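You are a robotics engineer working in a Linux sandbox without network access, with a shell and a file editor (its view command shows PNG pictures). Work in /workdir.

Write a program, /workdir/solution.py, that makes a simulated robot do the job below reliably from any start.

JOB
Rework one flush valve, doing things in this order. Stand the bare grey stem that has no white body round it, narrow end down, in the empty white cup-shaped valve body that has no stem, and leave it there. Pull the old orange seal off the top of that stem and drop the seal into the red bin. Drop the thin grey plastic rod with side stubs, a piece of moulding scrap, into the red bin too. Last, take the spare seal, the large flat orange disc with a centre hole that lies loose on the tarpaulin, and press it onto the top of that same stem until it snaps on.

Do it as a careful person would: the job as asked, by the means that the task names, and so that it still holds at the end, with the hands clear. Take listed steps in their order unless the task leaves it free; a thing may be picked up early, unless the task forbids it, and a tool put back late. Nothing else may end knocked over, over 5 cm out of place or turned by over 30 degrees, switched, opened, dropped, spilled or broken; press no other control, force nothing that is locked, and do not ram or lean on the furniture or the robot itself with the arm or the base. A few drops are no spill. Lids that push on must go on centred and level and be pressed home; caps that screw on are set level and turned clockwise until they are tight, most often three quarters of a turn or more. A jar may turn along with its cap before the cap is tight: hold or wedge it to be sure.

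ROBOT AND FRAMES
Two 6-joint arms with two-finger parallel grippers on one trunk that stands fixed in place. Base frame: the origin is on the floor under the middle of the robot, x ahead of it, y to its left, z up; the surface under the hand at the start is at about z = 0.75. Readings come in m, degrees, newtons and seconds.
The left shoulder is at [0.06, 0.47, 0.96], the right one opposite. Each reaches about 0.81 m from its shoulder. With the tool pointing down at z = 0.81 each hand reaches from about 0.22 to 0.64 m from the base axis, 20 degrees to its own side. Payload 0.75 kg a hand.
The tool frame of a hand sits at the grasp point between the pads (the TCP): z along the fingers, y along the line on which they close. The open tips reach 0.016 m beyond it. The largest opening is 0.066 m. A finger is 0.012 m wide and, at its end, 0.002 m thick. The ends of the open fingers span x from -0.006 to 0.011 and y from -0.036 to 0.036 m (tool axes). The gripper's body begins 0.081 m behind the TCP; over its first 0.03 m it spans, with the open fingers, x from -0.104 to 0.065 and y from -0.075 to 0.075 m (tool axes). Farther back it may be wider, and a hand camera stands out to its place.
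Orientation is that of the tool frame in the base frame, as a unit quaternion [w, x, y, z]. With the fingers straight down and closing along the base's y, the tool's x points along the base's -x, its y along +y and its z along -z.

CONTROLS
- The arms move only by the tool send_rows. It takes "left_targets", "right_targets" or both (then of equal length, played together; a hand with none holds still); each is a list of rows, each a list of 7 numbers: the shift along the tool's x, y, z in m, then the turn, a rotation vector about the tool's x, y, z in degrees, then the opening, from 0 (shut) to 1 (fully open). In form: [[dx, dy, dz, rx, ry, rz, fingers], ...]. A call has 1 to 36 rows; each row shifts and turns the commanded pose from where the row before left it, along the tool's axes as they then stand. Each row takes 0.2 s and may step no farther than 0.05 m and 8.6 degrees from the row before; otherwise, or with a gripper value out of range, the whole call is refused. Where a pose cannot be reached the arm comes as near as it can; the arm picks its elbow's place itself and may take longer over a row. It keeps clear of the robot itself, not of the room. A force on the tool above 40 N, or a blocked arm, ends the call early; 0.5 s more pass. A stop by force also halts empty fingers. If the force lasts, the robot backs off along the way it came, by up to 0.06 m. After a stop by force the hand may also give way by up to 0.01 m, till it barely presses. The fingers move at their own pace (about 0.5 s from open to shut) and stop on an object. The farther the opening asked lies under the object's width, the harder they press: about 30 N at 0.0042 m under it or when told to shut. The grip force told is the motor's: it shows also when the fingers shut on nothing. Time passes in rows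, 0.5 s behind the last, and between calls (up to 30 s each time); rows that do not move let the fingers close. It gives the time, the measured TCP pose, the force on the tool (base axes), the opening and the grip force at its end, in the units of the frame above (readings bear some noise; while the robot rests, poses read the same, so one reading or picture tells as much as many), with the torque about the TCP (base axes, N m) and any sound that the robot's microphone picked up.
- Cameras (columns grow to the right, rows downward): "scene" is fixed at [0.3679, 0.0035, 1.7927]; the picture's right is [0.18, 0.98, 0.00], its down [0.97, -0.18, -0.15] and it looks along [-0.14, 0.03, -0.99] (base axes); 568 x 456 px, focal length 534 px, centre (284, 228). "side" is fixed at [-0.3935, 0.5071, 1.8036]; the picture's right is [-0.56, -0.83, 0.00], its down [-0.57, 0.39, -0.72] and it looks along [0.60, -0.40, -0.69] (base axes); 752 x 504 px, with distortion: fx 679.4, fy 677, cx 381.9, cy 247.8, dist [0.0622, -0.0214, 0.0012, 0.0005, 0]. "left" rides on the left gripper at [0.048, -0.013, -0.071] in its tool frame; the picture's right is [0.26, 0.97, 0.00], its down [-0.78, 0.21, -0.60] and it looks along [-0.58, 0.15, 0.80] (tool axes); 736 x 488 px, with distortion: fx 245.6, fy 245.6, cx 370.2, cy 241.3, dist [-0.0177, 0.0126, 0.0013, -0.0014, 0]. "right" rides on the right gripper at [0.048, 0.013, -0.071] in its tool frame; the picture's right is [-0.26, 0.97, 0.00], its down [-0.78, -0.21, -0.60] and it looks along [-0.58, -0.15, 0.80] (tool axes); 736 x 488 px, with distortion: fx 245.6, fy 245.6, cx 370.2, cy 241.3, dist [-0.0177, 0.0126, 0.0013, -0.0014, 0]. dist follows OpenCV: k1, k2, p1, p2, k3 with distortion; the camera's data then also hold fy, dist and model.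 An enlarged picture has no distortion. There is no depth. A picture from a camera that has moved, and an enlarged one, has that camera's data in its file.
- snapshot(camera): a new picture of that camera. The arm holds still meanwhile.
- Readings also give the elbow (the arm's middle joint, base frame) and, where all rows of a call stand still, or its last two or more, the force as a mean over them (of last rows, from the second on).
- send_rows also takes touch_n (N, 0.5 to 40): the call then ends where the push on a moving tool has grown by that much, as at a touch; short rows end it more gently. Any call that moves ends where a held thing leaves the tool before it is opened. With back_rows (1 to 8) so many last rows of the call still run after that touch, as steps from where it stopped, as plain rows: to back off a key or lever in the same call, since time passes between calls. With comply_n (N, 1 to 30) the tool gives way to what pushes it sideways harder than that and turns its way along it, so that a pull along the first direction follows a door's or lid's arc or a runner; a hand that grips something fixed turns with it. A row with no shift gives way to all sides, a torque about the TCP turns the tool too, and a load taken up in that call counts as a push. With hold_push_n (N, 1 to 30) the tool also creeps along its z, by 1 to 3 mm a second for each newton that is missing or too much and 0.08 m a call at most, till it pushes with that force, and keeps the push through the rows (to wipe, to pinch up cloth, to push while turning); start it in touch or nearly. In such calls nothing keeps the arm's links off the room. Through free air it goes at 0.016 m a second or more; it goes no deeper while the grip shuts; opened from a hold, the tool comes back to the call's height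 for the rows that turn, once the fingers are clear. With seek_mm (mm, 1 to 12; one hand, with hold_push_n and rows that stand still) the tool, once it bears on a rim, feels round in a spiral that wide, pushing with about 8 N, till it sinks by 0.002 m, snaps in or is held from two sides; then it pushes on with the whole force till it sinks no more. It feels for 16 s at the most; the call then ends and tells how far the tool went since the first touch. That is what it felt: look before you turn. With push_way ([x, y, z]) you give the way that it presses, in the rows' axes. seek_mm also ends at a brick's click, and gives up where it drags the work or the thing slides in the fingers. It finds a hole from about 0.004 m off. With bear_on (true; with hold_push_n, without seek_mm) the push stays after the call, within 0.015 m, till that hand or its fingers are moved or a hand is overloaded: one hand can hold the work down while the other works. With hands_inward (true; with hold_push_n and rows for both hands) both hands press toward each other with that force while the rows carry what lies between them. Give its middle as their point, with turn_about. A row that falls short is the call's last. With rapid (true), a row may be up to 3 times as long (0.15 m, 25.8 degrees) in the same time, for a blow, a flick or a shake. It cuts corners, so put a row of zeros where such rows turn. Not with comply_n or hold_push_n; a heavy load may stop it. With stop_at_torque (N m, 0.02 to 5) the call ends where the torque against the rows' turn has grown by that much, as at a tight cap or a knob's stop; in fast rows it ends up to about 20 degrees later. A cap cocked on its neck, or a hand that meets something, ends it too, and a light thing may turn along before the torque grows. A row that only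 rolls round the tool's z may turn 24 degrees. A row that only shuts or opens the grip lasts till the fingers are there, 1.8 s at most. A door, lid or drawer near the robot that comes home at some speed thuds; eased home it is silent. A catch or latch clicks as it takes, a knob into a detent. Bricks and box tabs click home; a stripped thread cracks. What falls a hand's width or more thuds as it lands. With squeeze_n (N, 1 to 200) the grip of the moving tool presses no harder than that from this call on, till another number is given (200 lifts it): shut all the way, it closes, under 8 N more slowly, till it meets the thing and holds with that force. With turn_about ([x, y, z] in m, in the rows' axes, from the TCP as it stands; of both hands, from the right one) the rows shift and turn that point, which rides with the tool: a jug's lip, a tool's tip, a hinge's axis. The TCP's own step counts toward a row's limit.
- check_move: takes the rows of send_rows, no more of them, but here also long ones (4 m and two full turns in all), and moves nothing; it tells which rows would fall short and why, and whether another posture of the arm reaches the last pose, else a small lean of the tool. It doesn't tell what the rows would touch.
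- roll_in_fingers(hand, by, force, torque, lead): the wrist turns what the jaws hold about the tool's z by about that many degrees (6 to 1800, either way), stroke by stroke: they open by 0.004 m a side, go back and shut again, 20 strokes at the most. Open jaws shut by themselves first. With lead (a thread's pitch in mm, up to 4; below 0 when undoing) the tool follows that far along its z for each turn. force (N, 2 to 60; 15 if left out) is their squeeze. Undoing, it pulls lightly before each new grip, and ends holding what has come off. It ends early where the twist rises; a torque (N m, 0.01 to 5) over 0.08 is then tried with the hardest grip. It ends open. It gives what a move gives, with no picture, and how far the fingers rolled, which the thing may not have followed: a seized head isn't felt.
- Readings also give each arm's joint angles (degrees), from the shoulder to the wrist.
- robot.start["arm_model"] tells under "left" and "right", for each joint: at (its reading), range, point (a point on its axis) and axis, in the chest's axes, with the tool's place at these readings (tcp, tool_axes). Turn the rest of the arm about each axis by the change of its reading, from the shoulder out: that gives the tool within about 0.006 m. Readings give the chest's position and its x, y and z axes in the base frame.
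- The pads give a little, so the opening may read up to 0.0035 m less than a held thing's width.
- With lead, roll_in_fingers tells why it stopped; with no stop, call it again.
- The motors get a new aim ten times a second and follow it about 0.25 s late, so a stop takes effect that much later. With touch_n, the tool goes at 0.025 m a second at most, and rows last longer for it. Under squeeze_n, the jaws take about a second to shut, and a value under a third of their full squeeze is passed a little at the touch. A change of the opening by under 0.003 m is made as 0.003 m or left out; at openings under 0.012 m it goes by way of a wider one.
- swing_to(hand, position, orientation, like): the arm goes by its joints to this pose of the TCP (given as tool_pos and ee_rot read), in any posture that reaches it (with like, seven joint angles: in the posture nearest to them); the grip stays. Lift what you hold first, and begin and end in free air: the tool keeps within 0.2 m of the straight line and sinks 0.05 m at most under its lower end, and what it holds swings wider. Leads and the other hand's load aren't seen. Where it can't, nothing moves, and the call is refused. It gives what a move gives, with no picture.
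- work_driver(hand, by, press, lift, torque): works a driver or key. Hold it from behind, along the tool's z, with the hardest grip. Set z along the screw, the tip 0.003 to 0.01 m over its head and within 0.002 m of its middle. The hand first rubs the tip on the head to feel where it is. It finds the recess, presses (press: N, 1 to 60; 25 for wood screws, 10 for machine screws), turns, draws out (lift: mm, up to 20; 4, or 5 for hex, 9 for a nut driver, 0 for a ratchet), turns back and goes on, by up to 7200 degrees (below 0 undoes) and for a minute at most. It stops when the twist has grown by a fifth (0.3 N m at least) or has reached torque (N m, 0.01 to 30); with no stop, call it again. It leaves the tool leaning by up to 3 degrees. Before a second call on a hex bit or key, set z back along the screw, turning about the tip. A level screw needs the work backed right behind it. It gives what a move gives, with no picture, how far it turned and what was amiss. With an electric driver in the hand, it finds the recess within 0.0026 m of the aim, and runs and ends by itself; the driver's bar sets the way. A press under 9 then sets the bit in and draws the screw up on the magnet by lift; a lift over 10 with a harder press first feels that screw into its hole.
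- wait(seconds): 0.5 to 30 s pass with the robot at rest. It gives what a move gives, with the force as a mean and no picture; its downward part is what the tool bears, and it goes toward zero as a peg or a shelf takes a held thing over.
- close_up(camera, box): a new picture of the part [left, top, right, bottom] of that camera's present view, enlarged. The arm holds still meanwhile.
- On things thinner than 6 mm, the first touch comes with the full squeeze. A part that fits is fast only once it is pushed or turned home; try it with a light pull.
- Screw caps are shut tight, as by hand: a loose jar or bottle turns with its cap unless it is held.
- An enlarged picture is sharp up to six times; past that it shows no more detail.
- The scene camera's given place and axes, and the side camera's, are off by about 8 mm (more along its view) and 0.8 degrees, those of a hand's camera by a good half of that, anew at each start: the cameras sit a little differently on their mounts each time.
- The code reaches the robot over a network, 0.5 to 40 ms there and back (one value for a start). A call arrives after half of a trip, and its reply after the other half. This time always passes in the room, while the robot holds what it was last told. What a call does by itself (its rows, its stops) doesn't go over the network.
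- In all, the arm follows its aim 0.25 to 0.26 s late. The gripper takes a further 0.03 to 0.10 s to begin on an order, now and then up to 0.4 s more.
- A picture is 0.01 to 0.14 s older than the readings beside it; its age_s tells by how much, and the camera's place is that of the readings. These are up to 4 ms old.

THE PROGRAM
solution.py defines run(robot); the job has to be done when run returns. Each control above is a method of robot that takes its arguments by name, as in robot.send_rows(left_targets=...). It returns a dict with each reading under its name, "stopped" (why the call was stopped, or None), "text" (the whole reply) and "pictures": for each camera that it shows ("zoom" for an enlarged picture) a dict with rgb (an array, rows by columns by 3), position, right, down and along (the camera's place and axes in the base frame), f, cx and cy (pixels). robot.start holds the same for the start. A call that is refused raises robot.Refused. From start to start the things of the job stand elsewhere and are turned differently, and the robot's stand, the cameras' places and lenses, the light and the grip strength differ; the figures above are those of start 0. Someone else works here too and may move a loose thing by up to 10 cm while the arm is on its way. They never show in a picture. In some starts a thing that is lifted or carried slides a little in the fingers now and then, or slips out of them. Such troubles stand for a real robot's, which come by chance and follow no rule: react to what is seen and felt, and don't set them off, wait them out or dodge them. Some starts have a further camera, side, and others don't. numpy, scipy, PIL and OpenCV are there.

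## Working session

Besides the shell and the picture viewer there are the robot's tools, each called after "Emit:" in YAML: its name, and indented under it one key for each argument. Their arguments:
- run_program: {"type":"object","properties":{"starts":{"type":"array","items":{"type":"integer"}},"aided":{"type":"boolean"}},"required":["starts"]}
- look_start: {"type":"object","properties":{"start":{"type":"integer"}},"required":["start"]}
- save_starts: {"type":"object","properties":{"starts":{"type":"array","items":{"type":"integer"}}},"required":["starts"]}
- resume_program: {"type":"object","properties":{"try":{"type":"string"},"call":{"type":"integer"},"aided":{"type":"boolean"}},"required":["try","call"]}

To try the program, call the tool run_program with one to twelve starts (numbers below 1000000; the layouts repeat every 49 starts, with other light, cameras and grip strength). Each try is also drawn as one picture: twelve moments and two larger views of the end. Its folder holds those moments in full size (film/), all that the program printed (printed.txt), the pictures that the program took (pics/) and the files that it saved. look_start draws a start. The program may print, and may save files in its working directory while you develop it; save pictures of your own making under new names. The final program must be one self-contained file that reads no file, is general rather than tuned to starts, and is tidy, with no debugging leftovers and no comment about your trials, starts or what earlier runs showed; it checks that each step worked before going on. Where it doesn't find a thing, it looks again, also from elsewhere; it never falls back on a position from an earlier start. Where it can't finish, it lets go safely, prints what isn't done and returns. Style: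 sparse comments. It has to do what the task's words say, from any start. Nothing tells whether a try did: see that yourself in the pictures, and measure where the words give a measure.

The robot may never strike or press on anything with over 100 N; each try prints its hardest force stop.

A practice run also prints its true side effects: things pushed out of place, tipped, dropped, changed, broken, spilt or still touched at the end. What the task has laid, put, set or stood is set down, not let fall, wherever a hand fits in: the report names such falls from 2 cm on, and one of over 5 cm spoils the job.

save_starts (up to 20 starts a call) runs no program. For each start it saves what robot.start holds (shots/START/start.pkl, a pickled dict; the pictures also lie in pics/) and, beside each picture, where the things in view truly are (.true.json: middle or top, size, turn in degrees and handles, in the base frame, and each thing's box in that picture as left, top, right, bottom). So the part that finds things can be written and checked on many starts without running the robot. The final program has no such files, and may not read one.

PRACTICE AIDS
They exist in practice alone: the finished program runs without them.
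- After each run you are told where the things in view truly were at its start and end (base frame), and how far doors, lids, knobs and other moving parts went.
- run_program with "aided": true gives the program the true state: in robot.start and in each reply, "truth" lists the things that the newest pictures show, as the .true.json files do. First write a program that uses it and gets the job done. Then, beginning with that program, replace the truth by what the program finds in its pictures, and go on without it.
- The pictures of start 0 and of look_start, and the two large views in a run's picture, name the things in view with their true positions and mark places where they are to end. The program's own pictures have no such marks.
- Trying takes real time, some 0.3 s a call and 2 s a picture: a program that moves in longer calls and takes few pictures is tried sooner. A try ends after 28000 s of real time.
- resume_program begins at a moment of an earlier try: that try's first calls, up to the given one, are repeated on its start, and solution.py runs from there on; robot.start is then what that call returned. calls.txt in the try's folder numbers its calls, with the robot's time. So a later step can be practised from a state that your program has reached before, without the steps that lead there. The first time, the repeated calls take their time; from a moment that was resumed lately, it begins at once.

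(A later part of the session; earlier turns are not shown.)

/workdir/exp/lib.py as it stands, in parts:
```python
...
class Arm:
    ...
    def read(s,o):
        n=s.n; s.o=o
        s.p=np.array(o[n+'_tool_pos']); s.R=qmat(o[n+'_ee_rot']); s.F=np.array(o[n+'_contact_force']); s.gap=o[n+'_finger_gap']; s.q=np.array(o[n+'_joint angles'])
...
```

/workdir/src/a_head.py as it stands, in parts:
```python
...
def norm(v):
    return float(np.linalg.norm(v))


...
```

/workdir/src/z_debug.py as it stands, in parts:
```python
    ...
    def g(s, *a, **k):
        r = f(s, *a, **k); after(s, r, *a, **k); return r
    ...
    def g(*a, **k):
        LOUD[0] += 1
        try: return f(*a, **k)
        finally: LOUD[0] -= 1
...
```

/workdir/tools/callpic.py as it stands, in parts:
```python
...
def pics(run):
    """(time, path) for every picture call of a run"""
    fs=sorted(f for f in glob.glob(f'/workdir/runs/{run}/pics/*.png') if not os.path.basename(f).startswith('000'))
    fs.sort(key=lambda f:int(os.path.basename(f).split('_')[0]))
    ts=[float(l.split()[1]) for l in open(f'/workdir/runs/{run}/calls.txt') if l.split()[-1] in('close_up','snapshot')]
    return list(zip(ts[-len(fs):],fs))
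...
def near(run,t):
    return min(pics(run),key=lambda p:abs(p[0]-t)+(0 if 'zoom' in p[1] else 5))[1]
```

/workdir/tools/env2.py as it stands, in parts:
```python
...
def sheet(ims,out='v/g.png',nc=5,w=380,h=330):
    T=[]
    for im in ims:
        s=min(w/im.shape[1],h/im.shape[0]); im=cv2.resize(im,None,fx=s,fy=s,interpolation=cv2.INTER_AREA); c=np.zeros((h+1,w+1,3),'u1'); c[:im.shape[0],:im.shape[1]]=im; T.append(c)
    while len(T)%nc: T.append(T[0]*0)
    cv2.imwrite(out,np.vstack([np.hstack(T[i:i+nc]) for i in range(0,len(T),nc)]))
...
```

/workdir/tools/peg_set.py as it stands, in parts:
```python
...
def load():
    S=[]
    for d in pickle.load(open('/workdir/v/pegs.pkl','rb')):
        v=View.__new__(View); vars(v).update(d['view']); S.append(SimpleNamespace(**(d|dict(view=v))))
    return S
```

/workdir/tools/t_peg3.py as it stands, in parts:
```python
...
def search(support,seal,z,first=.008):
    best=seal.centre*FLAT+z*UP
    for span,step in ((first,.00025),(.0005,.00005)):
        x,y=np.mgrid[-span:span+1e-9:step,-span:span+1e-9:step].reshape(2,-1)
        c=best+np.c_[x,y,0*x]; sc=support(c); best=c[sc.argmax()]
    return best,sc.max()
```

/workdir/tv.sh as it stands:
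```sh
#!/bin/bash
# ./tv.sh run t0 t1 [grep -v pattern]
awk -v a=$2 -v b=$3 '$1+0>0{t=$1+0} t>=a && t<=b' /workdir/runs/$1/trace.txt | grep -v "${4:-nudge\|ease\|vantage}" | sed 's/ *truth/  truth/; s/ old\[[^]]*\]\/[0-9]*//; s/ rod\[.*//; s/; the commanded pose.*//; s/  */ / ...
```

```bash
cd /workdir && cat src/a_head.py src/b_vision.py
```

```text
"""Rework one flush valve: stem into its body, old seal and sprue into the bin, spare seal on."""
from collections import namedtuple
from copy import copy
from itertools import product
from types import SimpleNamespace

import cv2
import numpy as np
from scipy.ndimage import map_coordinates
from scipy.optimize import least_squares
from scipy.spatial import cKDTree
from scipy.spatial.transform import Rotation

UP = np.array([0, 0, 1.0])
FLAT = np.array([1, 1, 0.0])
TABLE = 0.75
BENCH = ((0.16, -0.42), (0.76, 0.50))
WIDE_BENCH = ((0.16, -0.42), (0.80, 0.80))

# Round parts: outline as (radius, height) about a centre, that centre's height, and colour.
Round = namedtuple("Round", "outline height paint")
DISC = ((0.0283, 0.00175), (0.029, 0.0009), (0.029, -0.0009), (0.0283, -0.00175))
SEAL = Round(DISC, 0.235, "orange")
SEAL_FROM_BELOW = Round(DISC, 0.235, "red")
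SPARE = Round(DISC, 0.002, "orange")
FLANGE = Round(((0.029, 0), (0.0295, -0.001), (0.0295, -0.003)), 0.212, "pale")
CUP = Round(((0.0385, 0), (0.039, -0.001), (0.039, -0.012), (0.0328, -0.013), (0.0328, -0.105),
             (0.025, -0.118)), 0.118, "pale")
SEAL_RADIUS, SEAL_THICKNESS = 0.029, 0.0035
PEG_RADIUS, COLLAR_RADIUS = 0.006, 0.0095
SPRUE_LENGTH, SPRUE_RADIUS = 0.099, 0.003
BIN_SIZE = np.array([0.20, 0.26, 0.125])


class Trouble(Exception):
    """A step did not go as it should."""


def need(found, trouble):
    if not found:
        raise Trouble(trouble)
    return found


def first(things):
    return next(iter(things), None)


def norm(v):
    return float(np.linalg.norm(v))


def unit(v):
    return np.asarray(v, float) / np.linalg.norm(v)


def turn(rotvec):
    return Rotation.from_rotvec(rotvec).as_matrix()


def rotvec(matrix):
    return Rotation.from_matrix(matrix).as_rotvec()


def bearing(angle):
    return np.array([np.cos(angle), np.sin(angle), 0])


def tilt_to(axis):
    side = np.cross(UP, axis)
    return turn(side / max(norm(side), 1e-12) * np.arctan2(norm(side), axis[2]))


def degrees_between(a, b):
    return np.degrees(np.arccos(np.clip(unit(a) @ unit(b), -1, 1)))


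# ---------------------------------------------------------------- seeing

def blur(image, sigma):
    return cv2.GaussianBlur(image, (0, 0), sigma)


def sample(image, uv):
    return map_coordinates(image, [uv[..., 1], uv[..., 0]], order=1, mode="nearest")


def peaks(score, count, spacing):
    score = score.copy()
    for _ in range(count):
        i, j = np.unravel_index(score.argmax(), score.shape)
        yield i, j, score[i, j]
        score[max(0, i - spacing):i + spacing, max(0, j - spacing):j + spacing] = -9


def edges(image, uv, normal, reach):
    """The steepest rise along each normal, to a fraction of a pixel, and its height."""
    offsets = np.arange(-reach, reach + 0.1, 0.25)
    line = uv[:, None] + offsets[None, :, None] * normal[:, None]
    rise = sample(image, line + normal[:, None]) - sample(image, line - normal[:, None])
    best = rise.argmax(1)
    i, j = np.arange(len(best)), np.clip(best, 2, len(offsets) - 3)
    a, b, c = rise[i, j - 2], rise[i, j], rise[i, j + 2]
    shift = offsets[j] + 0.5 * np.clip((a - c) / np.minimum(2 * (a - 2 * b + c), -1e-9), -1, 1)
    return uv + shift[:, None] * normal, b * (j == best)


class View:
    """A picture with the pose of its camera."""

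    def __init__(self, picture, axes=None, place=None):
        self.rgb = picture["rgb"]
        self.size = np.array(self.rgb.shape[1::-1])
        given = np.column_stack([picture["right"], picture["down"], picture["along"]])
        self.axes = given if axes is None else axes
        self.place = np.array(picture["position"], float) if place is None else place
        self.focal = np.array([picture["f"], picture.get("fy", picture["f"])])
        self.middle = np.array([picture["cx"], picture["cy"]])
        self.dist = picture.get("dist")

    def pixels(self, rays):
        xy = rays[..., :2] / np.maximum(rays[..., 2:], 1e-3)
        if self.dist is not None:
            k1, k2, p1, p2, k3 = self.dist
            x, y = xy[..., 0], xy[..., 1]
            r = np.minimum(x * x + y * y, 4)
            xy = np.stack([x * k + 2 * p1 * x * y + p2 * (r + 2 * x * x),
                           y * k + p1 * (r + 2 * y * y) + 2 * p2 * x * y], -1)
        return xy * self.focal + self.middle

    def project(self, points):
        return self.pixels((np.asarray(points) - self.place) @ self.axes)

    def inside(self, uv, margin=0):
        return ((uv > margin) & (uv < self.size - 1 - margin)).all(-1)

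    def scale(self, point):
        return self.focal[0] / max((point - self.place) @ self.axes[:, 2], 0.03)

    def paint(self, name):
        r, g, b = cv2.split(self.rgb.astype("f4"))
        if name == "pale":
            return np.minimum(np.minimum(r, g), b) / 255
        amount = {"red": r - g, "orange": np.minimum(r - b, 4 * (g - b)),
                  "crimson": r - g - 2 * np.maximum(g - b - 0.05 * r, 0)}[name]
        return np.clip(amount / (r + 40), 0, 1)

    def plan(self, image, z, area, cell):
        """The image laid flat on the plane at height z: values, where seen, and the points."""
        (x0, y0), (x1, y1) = area
        x, y = np.meshgrid(np.arange(x0, x1, cell), np.arange(y0, y1, cell), indexing="ij")
        points = np.stack([x, y, np.full_like(x, z)], -1)
        uv = self.project(points)
        smooth = blur(image, np.clip(0.4 * cell * self.scale(points.mean((0, 1))), 0.3, 3))
        return sample(smooth, uv), self.inside(uv), points


def around(point, radius):
    return point[:2] - radius, point[:2] + radius


def circle(radius, count):
    a = np.linspace(0, 2 * np.pi, count, endpoint=False)
    return radius * np.c_[np.cos(a), np.sin(a), 0 * a]


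def painted_share(view, paint, centre, radius):
    """The share of a level circle that shows this colour."""
    uv = view.project(centre + circle(radius, 36))
    return np.mean((sample(view.paint(paint), uv) > 0.25) & view.inside(uv))


def clutter_round(view, centre):
    """Points that fill the white things lying round a place, taken to be about as high as they are wide."""
    flat, seen, points = view.plan(view.paint("pale"), TABLE + 0.04, around(centre, 0.25), 0.008)
    white = (flat > np.percentile(flat, 30) + 0.25) & seen
    white = cv2.morphologyEx(white.astype("u1"), cv2.MORPH_OPEN, np.ones((2, 2)))
    height = 0.025 + 0.02 * cv2.distanceTransform(white, cv2.DIST_L2, 3)
    return np.concatenate([points[(white > 0) & (height > z)] + (z - 0.04) * UP for z in np.arange(0.01, 0.11, 0.01)])


def silhouette(view, part, centre, axis, count=120):
    """Points on a round part's outline, in its own frame, and their outward normals in the view."""
    points = np.concatenate([circle(radius, 180) + z * UP for radius, z in part.outline])
    uv = view.project(points @ tilt_to(axis).T + centre)
    hull = cv2.convexHull(uv.astype("f4"), returnPoints=False)[:, 0]
    hull = np.r_[hull, hull[0]]
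    sides = np.diff(uv[hull], axis=0)
    lengths = np.linalg.norm(sides, axis=1) + 1e-9
    bridging = abs(np.diff(hull // 180)) > 1
    ends = np.cumsum(lengths * ~bridging)
    along = (np.arange(count) + 0.5) / count * ends[-1]
    i = np.searchsorted(ends, along)
    w = ((ends[i] - along) / lengths[i])[:, None]
    return (points[hull[i]] * w + points[hull[i + 1]] * (1 - w),
            np.c_[sides[i, 1], -sides[i, 0]] / lengths[i, None])


def fit_round(view, image, part, centre, axis=UP, rigid=0):
    """Centre and axis of a round part from its outline; fit is the share of the outline found.

    The axis is kept as given for the first rigid of the five passes."""
    base, state = tilt_to(axis), np.r_[centre, 0, 0]

    def place(points, s):
        return view.project(points @ tilt_to(unit(base @ [s[3], s[4], 1])).T + s[:3])

    widest = np.clip(0.004 * view.scale(centre), 3, 14)
    for k, reach in enumerate([*np.geomspace(widest, 2.5, 4), 2.5]):
        points, out = silhouette(view, part, state[:3], unit(base @ [state[3], state[4], 1]))
        found, rise = edges(image, place(points, state), -out, reach)
        ok = (rise > 0.04) & view.inside(found, 3)
        if ok.sum() < 25:
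            return None
        free = np.array([1, 1, 1, k >= rigid, k >= rigid])
        result = least_squares(
            lambda s: np.r_[((place(points[ok], s * free) - found[ok]) * out[ok]).sum(1), s[3:] * 3],
            state, x_scale=[1e-3] * 3 + [0.02] * 2, loss="cauchy", f_scale=max(0.5, reach / 6),
            max_nfev=25)
        state = result.x * free
    return SimpleNamespace(centre=state[:3], axis=unit(base @ [state[3], state[4], 1]),
                           fit=(abs(result.fun[:-2]) < 1).sum() / len(points))


def locate_round(view, part, guess, span, axis=UP, rigid=3):
    """The round part within span of a guess, whatever its height."""
    image = view.paint(part.paint)
    distance, radius = norm(guess - view.place), part.outline[1][0]
    ray = unit(guess - view.place)
    across = unit(np.cross(view.axes[:, 1], ray))
    steps = np.arange(-span, span + 1e-9, radius / 10)
    depths = min(0.18 * distance, span) * np.linspace(-1, 1, 7)
    shifts = np.stack(np.meshgrid(steps, steps, depths), -1)
    shifts = shifts.reshape(-1, 3) @ np.array([across, np.cross(ray, across), ray])
    points, out = silhouette(view, part, guess, axis, 32)
    width = max(1.5, 0.1 * radius * view.scale(guess))
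    soft = blur(image, width / 2)
    uv = view.project((points @ tilt_to(axis).T + guess)[None] + shifts[:, None])
    step = np.clip(sample(soft, uv - width * out) - sample(soft, uv + width * out), -0.2, 0.2)
    score = (step * view.inside(uv)).mean(1).reshape(-1, len(depths))
    starts = shifts.reshape(-1, len(depths), 3)[score.argmax(0), np.arange(len(depths))]
    starts, sharp, fits = starts[np.argsort(-score.max(0))], blur(image, 1), []
    for shift in (*starts, 0):
        found = fit_round(view, sharp, part, guess + shift, axis, rigid)
        if found and norm(found.centre - guess) < 1.5 * span + 0.005:
            fits.append(found)
            if found.fit > 0.8:
                break
    return max(fits, key=lambda found: found.fit, default=None)


def find_round(view, part, area=BENCH):
    """All such parts that stand upright at their proper height on the bench, the best first."""
    cell, radius, image = 0.002, part.outline[1][0], view.paint(part.paint)
    flat, seen, points = view.plan(image, TABLE + part.height, area, cell)
    slope = np.gradient(blur(flat, 1))
    size = np.hypot(*slope) + 0.02
    x, y = np.mgrid[-26:27, -26:27] * cell
    r = np.hypot(x, y) + 1e-9
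    ring = np.exp(-0.5 * ((r - radius) / cell) ** 2)
    score = sum(cv2.filter2D((g * seen / size).astype("f4"), -1, -ring * k / r / ring.sum(),
                             borderType=cv2.BORDER_CONSTANT) for g, k in zip(slope, (x, y)))
    parts, sharp = [], blur(image, 0.8)
    for i, j, value in peaks(score, 8, 12):
        fits = [fit_round(view, sharp, part, points[i, j], rigid=k) for k in (5, 2) if value > 0.2]
        fits = [f for f in fits if f and f.fit > 0.6 and degrees_between(f.axis, UP) < 12]
        if not fits:
            continue
        found = max(fits, key=lambda f: f.fit)
        ray = found.centre - view.place
        if abs(found.centre[2] - points[i, j, 2]) > 0.02 + 0.05 * norm(ray):
            continue
        if part.paint == "orange" and np.median(sample(image, view.project(found.centre + circle(0.013, 24)))) < 0.3:
            continue
        found.centre = view.place + ray * (points[i, j, 2] - view.place[2]) / ray[2]
        found.rank = found.fit + value
        if found.rank > 1.15 and all(norm(found.centre - other.centre) > 0.015 for other in parts):
            parts.append(found)
    return sorted(parts, key=lambda found: -found.rank)


def find_peg(seal, z):
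    """The peg's top at height z, from its rim and its dark collar as seen through the seal's hole."""
    view, out = seal.view, circle(1, 72)
    image = np.log(blur(view.paint("pale"), 0.8) + 0.05)

    def contrast(centres, radius, margin):
        rays = centres[:, None] + radius * out - view.place
        seen = True
        for face in (-0.5, 0.5):
            hole = seal.centre + face * SEAL_THICKNESS * seal.axis - view.place
            through = rays * (hole @ seal.axis / (rays @ seal.axis))[..., None]
            seen = seen & (np.linalg.norm(through - hole, axis=-1) < PEG_RADIUS - margin)
        inner, outer = (sample(image, view.project(view.place + rays + d * out)) for d in (-0.00025, 0.00025))
        return (np.tanh((inner - outer) / 0.4) * seen).sum(1)

    best = seal.centre * FLAT + z * UP
    for span, step in ((0.008, 0.00025), (0.0005, 0.00005)):
        x, y = np.mgrid[-span:span + 1e-9:step, -span:span + 1e-9:step].reshape(2, -1)
        centres = best + np.c_[x, y, 0 * x]
        score = (contrast(centres, PEG_RADIUS, 0.0003) - 1.5 * contrast(centres - 0.0035 * UP, COLLAR_RADIUS, 0.0007)
                 - 700 * np.linalg.norm((centres - seal.centre) * FLAT, axis=1))
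        best = centres[score.argmax()]
    return SimpleNamespace(centre=best) if score.max() > 8 else None


def off_peg(seal, z):
    """How far a seal that rests on the peg lies off its middle. A peg just beyond the hole shows no edge."""
    miss = (seal.centre - (find_peg(seal, z) or seal).centre) * FLAT
    away = unit((seal.centre - seal.view.place) * FLAT)
    return miss - 0.001 * away * (abs(miss @ away) < 0.0006)


def has_sunk(seal):
    """Whether the peg has come up through the seal's hole, and so hides the hole's far wall."""
    away = unit(np.cross(seal.axis, np.cross(seal.centre - seal.view.place, seal.axis)))
    wall = [seal.centre - 0.0006 * seal.axis + PEG_RADIUS * turn(a * seal.axis) @ away
            for a in np.linspace(-0.6, 0.6, 15)]
    return np.median(sample(seal.view.paint("red"), seal.view.project(wall))) < 0.25


def find_rods(view, area, shortest=0.085):
    """Thin pale rods on the table, the best first: centre, direction and seen length."""
    cell = 0.001
    flat, seen, points = view.plan(view.paint("pale"), TABLE + SPRUE_RADIUS, area, cell)
    ridge = cv2.morphologyEx(np.log(flat + 0.04), cv2.MORPH_TOPHAT,
                             cv2.getStructuringElement(cv2.MORPH_ELLIPSE, (17, 17)))
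    rods, red = [], view.paint("red")
    for level in (0.3, 0.4, 0.5, 0.65, 0.8):
        count, labels, stats, _ = cv2.connectedComponentsWithStats(((ridge > level) & seen).astype("u1"))
        for k in range(1, count):
            if not 150 < stats[k, cv2.CC_STAT_AREA] < 1100:
                continue
            blob = labels == k
            middle = points[blob].mean(0)
            along, across, _ = np.linalg.svd(points[blob] - middle, full_matrices=False)[2]
            s, t = (points[blob] - middle) @ along, (points[blob] - middle) @ across
            length = np.ptp(s)
            if not shortest < length < 0.116 or t.std() > 0.0032:
                continue
            centre = middle + along * (s.max() + s.min()) / 2
            line = centre + np.linspace(-0.4, 0.4, 20)[:, None] * length * along
            on, left, right = (sample(flat, ((line + d * across)[:, :2] - area[0])[:, ::-1] / cell)
                               for d in (0, 0.009, -0.009))
            contrast = np.percentile(np.log((on + 0.04) / (np.maximum(left, right) + 0.04)), 25)
            rank = contrast - 10 * abs(length - SPRUE_LENGTH) - abs(contrast / 2 - level) / 4
            grey = np.median(sample(red, view.project(line))) < 0.12
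            if grey and np.median(on) > 0.25 and contrast > 0.3 and rank > 0:
                rods.append(SimpleNamespace(centre=centre, axis=along, length=length, rank=rank))
    return sorted(rods, key=lambda rod: -rod.rank)


def bin_corners(centre, yaw, margin=0):
    shape = [(x * w, y * w, z) for x, y in product((-0.5, 0.5), repeat=2) for z, w in ((0, 0.94), (1, 0.99))]
    return (shape * (BIN_SIZE + 2 * margin * FLAT)) @ turn(yaw * UP).T + [centre[0], centre[1], TABLE]


def bin_shadow(view, centre, yaw, margin=0):
    mask = np.zeros(view.rgb.shape[:2], "u1")
    corners = view.project(bin_corners(centre, yaw, margin)).astype("i4")
    return cv2.fillConvexPoly(mask, cv2.convexHull(corners), 1) > 0


def bin_colour(view):
    return cv2.morphologyEx((view.paint("crimson") > 0.3).astype("u1"), cv2.MORPH_OPEN, np.ones((3, 3)))


def bin_has_moved(view, known):
    """Whether red shows outside the bin's known place; an arm over the bin does not mislead this."""
    near, far = (bin_shadow(view, known.centre, known.yaw, margin) for margin in (0.02, 0.08))
    return bin_colour(view)[far & ~near].sum() > 0.001 * view.scale(known.centre) ** 2


def find_bin(view):
    red = bin_colour(view)
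    flat, seen, points = view.plan(red.astype("f4"), TABLE + 0.06, BENCH, 0.005)
    share = cv2.boxFilter((flat * seen).astype("f4"), -1, (41, 41), borderType=cv2.BORDER_CONSTANT)
    i, j, value = next(peaks(share, 1, 1))
    if value < 0.4:
        return None
    count, labels, stats, _ = cv2.connectedComponentsWithStats(red)
    parts = [k for k in np.unique(labels[bin_shadow(view, points[i, j], 0)])
             if k and stats[k, cv2.CC_STAT_AREA] > 60]
    outline = cv2.convexHull(np.argwhere(np.isin(labels, parts))[:, ::-1].astype("f4"))[:, 0]
    ways = circle(1, 72)[:, :2].T
    extent = (outline @ ways).max(0)
    whole = view.inside(outline[(outline @ ways).argmax(0)], 2)

    def misfit(s):
        return ((view.project(bin_corners(s, s[2])) @ ways).max(0) - extent)[whole]

    tolerance = 0.004 * view.scale(points[i, j])
    result = min((least_squares(misfit, [*points[i, j, :2], yaw], x_scale=[0.01, 0.01, 0.1],
                                loss="cauchy", f_scale=tolerance) for yaw in np.arange(4) * np.pi / 4),
                 key=lambda r: r.cost)
    fit = (abs(result.fun) < 2 * tolerance).sum() / len(whole)
    return SimpleNamespace(centre=np.r_[result.x[:2], TABLE], yaw=result.x[2], fit=fit) if fit > 0.5 else None


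def fingertip_outline(gap):
    points, tangents = [], []
    for side in (-1, 1):
        y = side * gap / 2
        corners = np.array([[0.0130, y + side * 0.01065, -0.006], [0.0084, y + side * 0.0013, 0.016],
                            [0.0084, y, 0.016], [-0.0018, y, 0.016],
                            [-0.0091, y + side * 0.00195, -0.006]])
        for a, b, count in ((0, 1, 14), (2, 3, 10), (3, 4, 14)):
            for w in np.linspace(0.12, 0.88, count):
                points.append(corners[a] * (1 - w) + corners[b] * w)
                tangents.append(side * unit(corners[b] - corners[a]))
    return np.array(points), np.array(tangents)


def fit_mount(views, gaps):
    """A hand camera's true pose in the tool frame, from where it sees the fingertips."""
    shots = []
    for view, gap in zip(views, gaps):
        points, tangents = fingertip_outline(gap)
        way = view.project(points + 1e-4 * tangents) - view.project(points)
        normals = np.c_[-way[:, 1], way[:, 0]] / np.linalg.norm(way, axis=1)[:, None]
        shots.append((view, (points - view.place) @ view.axes, normals,
                      np.log(view.rgb.max(2).astype("f4") + 12)))
    shifts = np.mgrid[-14:14.1:0.8, -12:12.1:0.8, -26:26:2].reshape(3, -1).T / 1000
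    score = 0
    for view, rays, normals, image in shots:
        uv, soft = view.pixels(rays[None, ::2] - shifts[:, None]), blur(image, 2.5)
        step = sample(soft, uv + 4 * normals[::2]) - sample(soft, uv - 4 * normals[::2])
        score = score + np.clip(step, -0.3, 0.3).mean(1)
    error = np.r_[shifts[score.argmax()], 0, 0, 0]
    spread = np.array([0.006, 0.006, 0.012, 0.009, 0.009, 0.009])

    def place(view, rays, e):
        return view.pixels((rays - e[:3]) @ turn(e[3:]))

    for reach in (10, 6, 3):
        found = [edges(blur(image, 1), place(view, rays, error), normals, reach)
                 for view, rays, normals, image in shots]
        result = least_squares(
            lambda e: np.concatenate([((place(view, rays, e) - uv) * normals).sum(1)[rise > 0.1]
                                      for (view, rays, normals, _), (uv, rise) in zip(shots, found)]
                                     + [e / spread]),
            error, x_scale=1e-3, loss="soft_l1", f_scale=0.7)
        error = result.x
    view = views[0]
    return SimpleNamespace(axes=view.axes @ turn(error[3:]), place=view.place + view.axes @ error[:3],
                           fit=(abs(result.fun[:-6]) < 1).sum() / sum(len(shot[1]) for shot in shots))
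```

```bash
cd /workdir && cat src/d_plan.py; sed -n 305,324p src/e_job.py
```

```text
# ---------------------------------------------------------------- keeping clear

CLEAR_HEIGHT = 1.06
STAND_FRONT, STAND_TOP = 0.18, 0.825


def box_points(x, y, z):
    ranges = [np.linspace(low, high, int((high - low) / 0.025) + 2) for low, high in (x, y, z)]
    return np.array(list(product(*ranges)))


HAND_BODY = np.concatenate([
    box_points((-0.033, 0.033), (-0.076, 0.076), (-0.112, -0.068)),
    box_points((0.030, 0.065), (-0.028, 0.005), (-0.088, -0.060)),
    box_points((-0.112, -0.040), (-0.024, 0.024), (-0.148, -0.090)),
    box_points((-0.032, 0.032), (-0.032, 0.032), (-0.225, -0.112))])


def finger_points(gap):
    return np.array([(0.003 + x * width, side * (gap / 2 + thickness), z)
                     for x, side in product((-1, 1), repeat=2)
                     for z, width, thickness in ((TIP, 0.006, 0.002), (-0.006, 0.012, 0.011),
                                                 (-0.03, 0.02, 0.022), (-0.058, 0.029, 0.028))])


def beyond(*overhangs):
    """Signed distance from a solid, given how far points lie outside each pair of its faces."""
    overhangs = np.array(overhangs)
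    return np.linalg.norm(np.maximum(overhangs, 0), axis=0) + np.minimum(overhangs.max(0), 0)


def off_segment(points, a, b):
    points, a, b = points * FLAT, a * FLAT, b * FLAT
    share = np.clip((points - a) @ (b - a) / max((b - a) @ (b - a), 1e-9), 0, 1)
    return np.linalg.norm(points - a - share[..., None] * (b - a), axis=-1)


class Room:
    """What an arm has to keep clear of: the robot's stand, the bin, the valve and any clutter."""

    def __init__(self, reject_bin, valve, clutter=(), shift=np.zeros(3)):
        self.bin, self.bin_axes = reject_bin.centre + shift * FLAT, turn(reject_bin.yaw * UP)
        self.valve = valve + shift * FLAT
        clutter = [point + shift * FLAT for point in clutter if norm((point - valve) * FLAT) > 0.13]
        self.clutter = cKDTree(clutter) if clutter else None

    def off_bin(self, points):
        local = (points - self.bin) @ self.bin_axes
        return beyond(*(abs(local[..., k]) - BIN_SIZE[k] / 2 for k in (0, 1)), local[..., 2] - BIN_SIZE[2])

    def off_others(self, points):
        gaps = [self.off_bin(points), beyond(points[..., 0] - STAND_FRONT, points[..., 2] - STAND_TOP)]
        return np.min(gaps + ([self.clutter.query(points)[0]] if self.clutter else []), axis=0)

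    def distance(self, points):
        out, height = np.linalg.norm((points - self.valve) * FLAT, axis=-1), points[..., 2] - TABLE
        return np.min([beyond(out - 0.039, height - CUP.height), beyond(out - 0.03, height - 0.24),
                       self.off_others(points)], axis=0)

    def clearance(self, hand, place, axes, gap):
        """The hand's and forearm's least distance from things; -1 where the arm can't take the pose."""
        arm = posture(hand.shoulder, place, axes)
        if arm.stretch > STRETCH + 0.01 or not 20 < arm.bend < 118 or arm.twist > 70 or arm.roll > 145:
            return -1
        forearm = np.linspace(arm.wrist, arm.elbow, 12)
        body = np.r_[HAND_BODY, finger_points(gap)] @ axes.T + place
        return min(self.distance(body).min(), self.distance(forearm).min() - 0.033)

    def way_in(self, hand, place, axes, gap):
        """The best point at a clear height from which a straight move leads to the pose."""
        def worth(entry):
            least = min(self.clearance(hand, p, axes, gap) for p in np.linspace(place, entry, 7))
            return min(least, 0.035) - 0.05 * norm((entry - place) * FLAT), least, entry

        above = place * FLAT + (CLEAR_HEIGHT - 0.02) * UP
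        entries = [above] + [above + far * bearing(k * np.pi / 6)
                             for far in (0.05, 0.1, 0.16) for k in range(12)]
        return max(map(worth, entries), key=lambda option: option[0])[1:]

    def choose(self, hand, grasps):
        """The grasp that best joins ease (a low cost) with clearance, and its way in."""
        def worth(grasp):
            return 40 * min(grasp.clearance, 0.03) - grasp.cost - 3 * (grasp.clearance < 0.008)

        for grasp in grasps:
            grasp.clearance = self.clearance(hand, grasp.place, grasp.axes, grasp.gap)
        best = None
        for grasp in sorted(grasps, key=worth, reverse=True)[:25]:
            if best is not None and worth(grasp) <= worth(best):
                break
            least, grasp.entry = self.way_in(hand, grasp.place + 0.03 * UP, grasp.axes, grasp.gap)
            grasp.clearance = min(grasp.clearance, least)
            best = grasp if best is None else max(best, grasp, key=worth)
        best.worth = worth(best)
        return best


def table_grasp(point, heading, pitch, gap, cost):
    """The pose in which the fingertips' lowest corners touch the table either side of a point."""
    axes, slope = tool(heading, pitch), np.sin(np.radians(pitch))
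    offset = 0.002 * abs(slope) * UP - axes @ [PAD[0] + 0.003 * np.clip(10 * slope, -1, 1), 0, TIP]
    return SimpleNamespace(place=point * FLAT + TABLE * UP + offset, offset=offset, axes=axes, heading=heading,
                           gap=gap, cost=cost)


def disc_grasps(hand, centre, pitches):
    return [table_grasp(centre, hand.heading(centre) + np.radians(swivel), pitch, FULL_GAP,
                        (pitch / 22) ** 2 + abs(swivel) / 300)
            for swivel in range(-135, 136, 15) for pitch in pitches]


def into_the_open(room, hand, grasp, centre, pitch):
    """The shortest clear shift that brings a gripped seal to where it can be taken with this pitch."""
    def cost(shift):
        ease = max(min(room.clearance(hand, other.place + lift * UP, other.axes, other.gap) for lift in (0, 0.04))
                   for other in disc_grasps(hand, centre + shift, [pitch])[::3])
        way = min(min(room.clearance(hand, grasp.place + share * shift, grasp.axes, grasp.gap),
                      room.distance(centre + share * shift) - SEAL_RADIUS) for share in (0.3, 0.6, 1))
        return norm(shift) + 10 * max(0, 0.03 - ease) + 50 * max(0, min(0.015, grasp.clearance) - way)

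    return min((far * bearing(k * np.pi / 9) for far in (0.05, 0.08, 0.11, 0.15) for k in range(18)), key=cost)


def out_of_the_way(room, hand, centre):
    """The shift of the valve that best makes room for the hand at a seal that lies beside it."""
    def cost(shift):
        after, foot = copy(room), (room.valve + shift) * FLAT + TABLE * UP
        after.valve = room.valve + shift
        ease = max(after.clearance(hand, grasp.place, grasp.axes, grasp.gap)
                   for grasp in disc_grasps(hand, centre, [0]))
        total = norm(shift) + 5 * max(0, 0.025 - ease) + 3 * max(0, norm((foot - hand.shoulder) * FLAT) - 0.46)
        total += 10 * max(0, 0.06 - off_segment(centre, room.valve, foot))
        return total + 3 * max(0, 0.1 - room.off_others(foot))

    return min((far * bearing(k * np.pi / 9) for far in (0.05, 0.08, 0.11) for k in range(18)), key=cost)


def rod_grasps(hand, rod, room):
    """Ways to take a rod: across it, askew so that it swings square, or by first raking it into the open."""
    options, line = [], rod.centre + np.linspace(-0.05, 0.05, 11)[:, None] * rod.axis
    for along, flip, skew, pitch in product((0, -0.02, 0.02, -0.034, 0.034), (0, np.pi),
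                                            (0, -20, 20, -35, 35, -50, 50, -90, 90), range(-45, 46, 9)):
        spin, point, rake = np.radians(skew), rod.centre + along * rod.axis, None
        heading = np.arctan2(rod.axis[1], rod.axis[0]) + flip + spin
        cost = (pitch / 50) ** 2 + (along / 0.055) ** 2
        if abs(skew) < 90:
            gap = min(FULL_GAP, (0.026 + 0.008 * abs(np.sin(spin))) / np.cos(spin))
            cost += (skew / 55) ** 2 + abs(skew * pitch) / 1200
            free = not skew or room.distance(point + (line - point) @ turn(spin * UP).T).min() > 0.008
        else:
            point, gap, cost = point + 0.011 * bearing(heading), 0.045, cost + 1.2
            rake = -0.06 * bearing(heading)
            free = abs(along) < 0.03 and room.distance(line + rake).min() > room.distance(line).min() + 0.02
        grasp = table_grasp(point, heading, pitch, gap, cost)
        grasp.from_rod, grasp.rake = grasp.place - rod.centre, rake
        view = hand.view(hand.picture, grasp.place + 0.08 * UP, grasp.axes)
        if free and view.inside(view.project(line)).mean() > 0.6:
            if rake is None or room.clearance(hand, grasp.place + rake, grasp.axes, gap) > 0.01:
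                options.append(grasp)
    return options


def work_spot(room, left, right, loose):
    """The handiest place for the valve that both hands reach, past the loose things (point, radius)."""
    def cost(spot):
        reach = norm((spot - right.shoulder) * FLAT)
        total = norm(spot - room.valve) + 8 * max(0, reach - 0.725) + 8 * max(0, 0.6 - reach)
        total += 3 * max(0, norm((spot - left.shoulder) * FLAT) - 0.53) + 8 * max(0, 0.25 - spot[0])
        total += 3 * max(0, 0.14 - room.off_bin(spot * FLAT + TABLE * UP))
        brush = [0.05 + radius - off_segment(point, room.valve, spot) for point, radius in loose]
        crowd = [0.12 - norm((point - spot) * FLAT) for point, _ in loose]
        return total + (8 * max([0] + brush) + 0.7 * max([0] + crowd)) * (norm(spot - room.valve) > 0)

    return min((room.valve + far * bearing(k * np.pi / 18)
                for far in np.arange(0, 0.22, 0.01) for k in range(36)), key=cost)

            rim = hand.locate(CUP, top - self.over_rim, 0.02, 0.25, tilt="known")
            if rim and abs(rim.centre + self.over_rim - top)[2] < 0.006:
                top = rim.centre * FLAT + top[2] * UP
            else:
                top = top - 0.02 * came
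            aside = 0.003 * np.sqrt(k) * bearing(2.4 * k)
            place, axes = self.level_pose(top + aside + 0.022 * UP, axes)
            hand.track(place, axes, 0.005, 0.001 + 0.002 * UP)
        raise Trouble("the stem does not go home in the cup")

    # -- the old seal

    def slide_valve(self, top, spot):
        """Lead the cup along the table by its stem, gripped along the way so that it can't swing."""
        hand, way = self.left, unit((spot - top) * FLAT)
        self.home = top if self.home is None else self.home

        def awkwardness(swivel, pitch):
            axes = tool(hand.heading((top + spot) / 2) + np.radians(swivel), pitch)
            stretch = max(hand.stretch(end + 0.02 * UP - back * axes[:, 2], axes)
```

```bash
cd /workdir && cat tests/landings.py | head -40; python3 - <<'E'
import glob,re,numpy as np
rows=[]
for d in sorted(glob.glob('runs/064_*')+glob.glob('runs/065_*')+glob.glob('runs/072_*')):
    L=open(d+'/trace.txt').read().split('== bin_sprue')[-1].split('\n')
    vec=lambda s:np.array(s.split(),float)
    pre=None;cur=None;n=0;trk=None
    for l in L:
        if ' track ' in l:
            trk=vec(re.search(r'track \[([^\]]*)\]',l).group(1)); err=vec(re.search(r'err \[([^\]]*)\]',l).group(1)); F0=vec(re.search(r'F \[([^\]]*)\]',l).group(1))
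            if cur: rows.append(cur); cur=None
            pre=None
        m=re.search(r'peg \[([^\]]*)\]',l)
        if m:
            if cur is None: pre=vec(m.group(1))
            else: cur['post'].append(vec(m.group(1)))
        if ' bear ' in l and trk is not None and trk[2]>0.95:
            n+=1
            cur=dict(d=d[5:],n=n,pre=pre,at=vec(re.search(r'at \[([^\]]*)\]',l).group(1)),F=vec(re.search(r'F \[([^\]]*)\]',l).group(1)),F0=F0,post=[],sunk=False,trk=trk)
        if 'sunk' in l and cur: cur['sunk']=True
import pickle; pickle.dump(rows,open('/tmp/land.pkl','wb'))
print(len(rows),'sunk',sum(r['sunk'] for r in rows))
def rt(r,v):
    o=r['trk'][:2]-[0.06,0.47]; o/=np.linalg.norm(o); return np.array([v[:2]@o, v[:2]@[-o[1],o[0]]])
for name,sel in (('sunk',[r for r in rows if r['sunk']]),('not',[r for r in rows if not r['sunk']])):
    A=np.array([rt(r,r['at']) for r in sel]); print(name,'at out/side mean',A.mean(0).round(2),'sd',A.std(0).round(2))
S=[r for r in rows if not r['sunk'] and r['post']]
A=np.array([rt(r,r['at']) for r in S]); P=-np.array([rt(r,r['post'][0]) for r in S])
print('miss out/side median',np.median(P,0).round(2),'sd',P.std(0).round(2),'corr',[np.corrcoef(A[:,k],P[:,k])[0,1].round(2) for k in (0,1)])
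print('abs miss pct',np.percentile(np.linalg.norm(P,axis=1),[10,25,50,75,90]).round(2))
F=np.array([rt(r,r['F0']) for r in rows]);A=np.array([rt(r,r['at']) for r in rows])
print('corr F0 out vs at out',np.corrcoef(F[:,0],A[:,0])[0,1].round(2))
for lo,hi in ((-30,-8),(-8,-3),(-3,3),(3,8),(8,30)):
    k=(F[:,0]>lo)&(F[:,0]<=hi); print(lo,hi,k.sum(),'at',A[k].mean(0).round(2),A[k].std(0).round(2),'sunk',np.mean([r['sunk'] for r,q in zip(rows,k) if q]).round(2))
print('first landing sunk',np.mean([r['sunk'] for r in rows if r['n']==1]).round(2),'later',np.mean([r['sunk'] for r in rows if r['n']>1]).round(2))
E
```

```text
def _press(self, peg):
    hand = self.left
    axes = tool(hand.heading(peg), 0)
    rng = np.random.default_rng(1)
    for k in range(28):
        view = hand.view(hand.picture)
        away = unit((hand.place + hand.axes @ self.held.offset - view.place) * FLAT); side = np.cross(UP, away)
        bias = -(-0.0008, 0, 0.0008, 0.0016, 0.0024)[k % 5] * away + rng.uniform(-0.0006, 0.0006) * side
        for gap in (0.006, 0.003)[k > 0:]:
            hand.track(*self.level_pose(peg + bias + (RESTING_OVER_PEG + gap) * UP, axes), 0.012, 0.0006 + 0.0006 * UP)
            seal = self.held_seal(0.003)
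            f = find_peg(seal, peg[2]); peg = f.centre if f else peg
        place, axes = self.level_pose(peg + bias + RESTING_OVER_PEG * UP, axes)
        free = hand.bear_down(place, axes, 6, until="snap")
        after = self.held_seal(0.003)
        sunk = has_sunk(after)
        c = lambda v: np.round([1e3 * v @ away, 1e3 * v @ side], 1)
        before = peg
        u = None
        if not sunk:
            peg = peg * FLAT + (after.centre[2] - RESTING_OVER_PEG) * UP
            u = find_peg(after, peg[2])
        print("LAND", k, "bias", c(bias), "hover", c(seal.centre - before), round(1e3 * (seal.centre - after.centre)[2], 1), "landed", c(after.centre - before), "z", round(1e3 * after.centre[2], 1), "SUNK" if sunk else ("miss", u and c(after.centre - u.centre)), "tilt", round(degrees_between(self.held.axis, -UP), 1), "F", hand.force)
        hand.ease()
        if "snap" in self.link.heard: break
    raise SystemExit
Job.press_on = _press
144 sunk 36
sunk at out/side mean [0.99 0.05] sd [0.57 0.45]
not at out/side mean [ 1.48 -0.07] sd [0.96 0.53]
miss out/side median [ 0.86 -0.06] sd [1.25 0.91] corr [np.float64(0.42), np.float64(0.52)]
abs miss pct [0.4  0.71 1.23 1.83 2.42]
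corr F0 out vs at out -0.54
-30 -8 55 at [2.03 0.06] [0.82 0.49] sunk 0.09
-8 -3 13 at [ 0.78 -0.03] [0.78 0.43] sunk 0.31
-3 3 21 at [1.12 0.01] [0.71 0.42] sunk 0.33
3 8 22 at [ 1.01 -0.25] [0.59 0.51] sunk 0.36
8 30 33 at [ 0.85 -0.08] [0.65 0.58] sunk 0.36
first landing sunk 0.4 later 0.2
```

```bash
cd /workdir && python3 - <<'E'
import pickle,numpy as np
rows=pickle.load(open('/tmp/land.pkl','rb'))
def rt(r,v):
    o=r['trk'][:2]-[0.06,0.47]; o/=np.linalg.norm(o); return np.array([v[:2]@o, v[:2]@[-o[1],o[0]]]).round(1)
print('first landings: F0out, pre(seal-peg), at, miss')
for r in sorted([r for r in rows if r['n']==1],key=lambda r:r['sunk']):
    print(r['d'],rt(r,r['F0'])[0],r['F0'][2],'pre',None if r['pre'] is None else -rt(r,r['pre']),'at',rt(r,r['at']),'SUNK' if r['sunk'] else ('miss',-rt(r,r['post'][0]) if r['post'] else None), len(r['post']))
E
```

```text
first landings: F0out, pre(seal-peg), at, miss
064_start1182 7.8 5.7 pre [0.9 0.1] at [ 0.2 -0.7] ('miss', array([ 0.8, -1.8])) 1
064_start1183 -14.4 -6.6 pre [-1.5  0. ] at [1.1 0. ] ('miss', array([ 1.1, -0.4])) 1
064_start1186 11.0 1.7 pre [-0.5  0.4] at [ 1.2 -1.6] ('miss', array([-0.1, -1. ])) 1
064_start1192 7.4 -4.8 pre [-0.9  0.4] at [ 0.7 -0.9] ('miss', array([ 0.4, -1. ])) 1
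064_start1203 -12.5 -6.0 pre [-0.1 -0.6] at [2.6 1.1] ('miss', array([1.8, 0.9])) 1
064_start1210 6.9 1.7 pre [-1.   0.6] at [ 1.9 -1.1] ('miss', array([ 1.2, -1.2])) 1
065_start1196 3.2 -6.8 pre [-1.1  0.6] at [ 0.7 -0.2] ('miss', array([0.2, 0.1])) 1
065_start1197 12.2 3.7 pre [ 0.3 -0.5] at [1.1 0.5] ('miss', array([ 0. , -0.7])) 1
065_start1198 4.2 -2.3 pre [-0.  -0.4] at [1.2 0.8] ('miss', array([ 0.3, -0.1])) 1
065_start1200 3.3 6.8 pre [-0.3 -0.7] at [ 2.1 -1.1] ('miss', array([ 0.3, -0.7])) 1
065_start1202 1.3 6.0 pre [-0.5  0.2] at [1.3 0.2] ('miss', array([1.1, 0. ])) 1
065_start1204 -15.5 -5.9 pre [-1.7 -0.4] at [ 0.4 -0.7] ('miss', array([ 0.4, -0.7])) 1
065_start1205 -7.7 -1.9 pre [ 4.4 -3.5] at [ 1.8 -0.1] ('miss', array([-3.1,  1.3])) 1
065_start1206 -7.4 -2.0 pre [ 0.1 -0. ] at [ 1.9 -0.1] ('miss', array([ 1.4, -0.1])) 1
065_start1207 -8.2 -1.1 pre [-0.1 -0.1] at [ 1.9 -0.2] ('miss', array([ 0.3, -0.2])) 1
065_start1209 -17.2 -7.2 pre [-0.2  0.2] at [ 2.7 -0.4] ('miss', array([ 1.7, -1.2])) 1
072_start1214 -14.3 -6.3 pre [-0.5  0.2] at [1.6 0.3] ('miss', array([-0.6,  1.2])) 1
072_start1215 15.5 4.9 pre [ 0.1 -0.1] at [0.2 0. ] ('miss', array([ 0.1, -0.2])) 1
072_start1217 1.6 3.1 pre [-0.3  0. ] at [0.2 0.3] ('miss', array([-0.6,  0.4])) 1
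072_start1218 17.2 3.3 pre [ 4.  -4.5] at [0.3 0.5] ('miss', array([-4.7,  4.4])) 1
072_start1219 14.9 5.0 pre [0.6 0.8] at [ 1.4 -1.1] ('miss', array([ 1.2, -2.1])) 1
064_start1187 -4.0 1.4 pre [ 1.1 -0.1] at [0.3 0.5] SUNK 1
064_start1188 -5.9 -1.9 pre [-0.3 -0.3] at [ 0.7 -1. ] SUNK 0
064_start1190 8.4 4.2 pre [ 0.1 -0.4] at [1.3 0.2] SUNK 0
064_start1193 1.7 5.6 pre [ 0.3 -0.4] at [1.9 0.3] SUNK 0
064_start1194 1.7 -4.9 pre [-0.2  0.5] at [ 1.3 -0.6] SUNK 0
065_start1208 2.8 5.9 pre [ 0.3 -0.1] at [1.7 0.4] SUNK 0
065_start1211 17.4 3.3 pre [-0.1  0.3] at [0.1 0.2] SUNK 0
072_start1212 -10.4 -3.6 pre [ 0.3 -0. ] at [0.4 0.6] SUNK 0
072_start1213 6.3 5.5 pre [0.2 0.5] at [ 1.5 -0.6] SUNK 1
072_start1216 13.3 5.3 pre [-0.8  0.5] at [ 0.5 -0.5] SUNK 0
072_start1222 15.4 5.1 pre [-0.1 -0.2] at [1.2 1.2] SUNK 0
072_start1223 2.5 3.8 pre [-0.2  0.1] at [ 1.1 -0.7] SUNK 0
072_start1248 6.9 1.5 pre [1.  0.3] at [ 1.7 -0. ] SUNK 0
072_start1254 16.1 4.6 pre [0.6 0.1] at [0.2 0.4] SUNK 0
```

```bash
cd /workdir && cat tools/callpic.py; sed -n 1,40p tools/env2.py | cut -c1-160; ./tv.sh 072_start1218 345 372 "ease\|vantage\|nudge" | cut -c1-130
```

```text
import sys,glob,os
def pics(run):
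    """(time, path) for every picture call of a run"""
    fs=sorted(f for f in glob.glob(f'/workdir/runs/{run}/pics/*.png') if not os.path.basename(f).startswith('000'))
    fs.sort(key=lambda f:int(os.path.basename(f).split('_')[0]))
    ts=[float(l.split()[1]) for l in open(f'/workdir/runs/{run}/calls.txt') if l.split()[-1] in('close_up','snapshot')]
    return list(zip(ts[-len(fs):],fs))
def at(run,t): return [f for tt,f in pics(run) if abs(tt-t)<.06]
if __name__=='__main__':
    out=[]
    for a in sys.argv[1:]:
        if '_' in a: run=a
        else: out+=at(run,float(a))
    print(*out)
def near(run,t):
    return min(pics(run),key=lambda p:abs(p[0]-t)+(0 if 'zoom' in p[1] else 5))[1]
import os,json,pickle,glob,sys
sys.path.insert(0,'/workdir')
for _f in sorted(glob.glob('/workdir/src/[a-y]_*.py')): exec(open(_f).read())
np.set_printoptions(precision=4,suppress=True,linewidth=200)
from tools.spr import things
def loadpic(path):
    d=json.load(open(path.replace('.png','.json'))); d['rgb']=cv2.imread(path)[:,:,::-1].copy()
    for k in ('position','right','down','along'): d[k]=np.array(d[k])
    return d
def draw(v,*uvs):
    im=v.rgb[:,:,::-1].copy()
    for uv in uvs:
        for u in np.reshape(uv,(-1,2)): cv2.circle(im,(int(round(u[0]*8)),int(round(u[1]*8))),8,(0,255,0),-1,cv2.LINE_AA,3)
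    return im
def sheet(ims,out='v/g.png',nc=5,w=380,h=330):
    T=[]
    for im in ims:
        s=min(w/im.shape[1],h/im.shape[0]); im=cv2.resize(im,None,fx=s,fy=s,interpolation=cv2.INTER_AREA); c=np.zeros((h+1,w+1,3),'u1'); c[:im.shape[0],:im.shap
    while len(T)%nc: T.append(T[0]*0)
    cv2.imwrite(out,np.vstack([np.hstack(T[i:i+nc]) for i in range(0,len(T),nc)]))
def start(s): return pickle.load(open(f'/workdir/shots/{s}/start.pkl','rb'))
 345.4 L locate SEAL [0.4686 0.2593 1.0702] d [-0.6 2.1 0.1] n [-1.3 0.3] fit 0.88
 348.5 L locate FLANGE [0.3541 0.2232 0.9627] d [-5.4 2.6 0.5] n [-1.6 0.5] fit 0.84
 348.5 L locate SEAL [0.406 0.1981 1.0599] d [ 0.1 -0.2 -0.2] n [2.4 1.2] fit 0.88
 351.6 L track [0.4036 0.2312 1.0283] err [ 0.4 -0.5 -1.3] off [-1.7 0.8 -2.9] F [ 16.6 -13. 4.4]
 351.6 L locate FLANGE NONE [0.3541 0.2232 0.9627]
 351.6 L locate FLANGE [0.3545 0.2229 0.962 ] d [ 0.4 -0.3 -0.7] n [0. 0.] fit 0.60
 354.1 L track [0.374 0.2062 1.0195] err [-0.4 0.2 1.6] off [-3.4 -2.1 -5. ] F [ 15.4 -13.4 5.2]
 354.1 L locate FLANGE [0.3553 0.2233 0.9623] d [0.8 0.4 0.3] n [0. 0.] fit 0.44
 356.6 L track [0.3556 0.2226 1.0119] err [-0. -0.4 0.7] off [-2.2 0.6 -5.1] F [ 12.5 -12.5 4.3]
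 356.6 L locate SEAL [0.3553 0.2229 0.9971] d [-0. 0.1 0.1] n [0. 0.1] fit 0.88
 peg [ 0. 0.8 -10. ]
 357.5 L track [0.3556 0.223 1.0093] err [-0.4 0.1 0.6] off [-1.8 0.5 -5.7] F [ 12.4 -12. 3.3]
 357.5 L locate SEAL [0.3549 0.2238 0.9944] d [ 0. 0. -0.] n [-0.1 0.3] fit 0.88
 peg [-0.2 6. -7.3]
 362.8 L bear at [ 0.6 0.2 -1.9] free 4 F [11. -9.3 11.7] off [ -2.2 0. -13.7]
 362.8 L locate SEAL [0.3555 0.2298 0.9884] d [-0. -0. -0.] n [-0.8 0.4] fit 0.88
 peg [ 0.8 -6.4 -3.2]
 370.9 L track [0.3553 0.2275 1.0074] err [ 0.5 0.1 -0.8] off [ 1.3 -1.6 -12. ] F [-11.2 8.9 -6. ]
 370.9 L locate SEAL [0.3554 0.2284 0.9911] d [ 0. -0. -0.] n [ 0.4 -0.2] fit 0.86
 peg [ 0.6 -5. -6. ]
```

```bash
cd /workdir && python3 - <<'E'
from tools.env2 import *
from tools.callpic import *
P=pics('072_start1218')
ims=[cv2.imread(near('072_start1218',t)) for t in (356.6,357.5,362.8,370.9,374.8,388.1,433.0,435.4)]
ims=[im[im.shape[0]//4:3*im.shape[0]//4, im.shape[1]//4:3*im.shape[1]//4] for im in ims]
sheet(ims,'v/g.png',nc=4,w=330,h=290)
E
```

```text
(no output)
```

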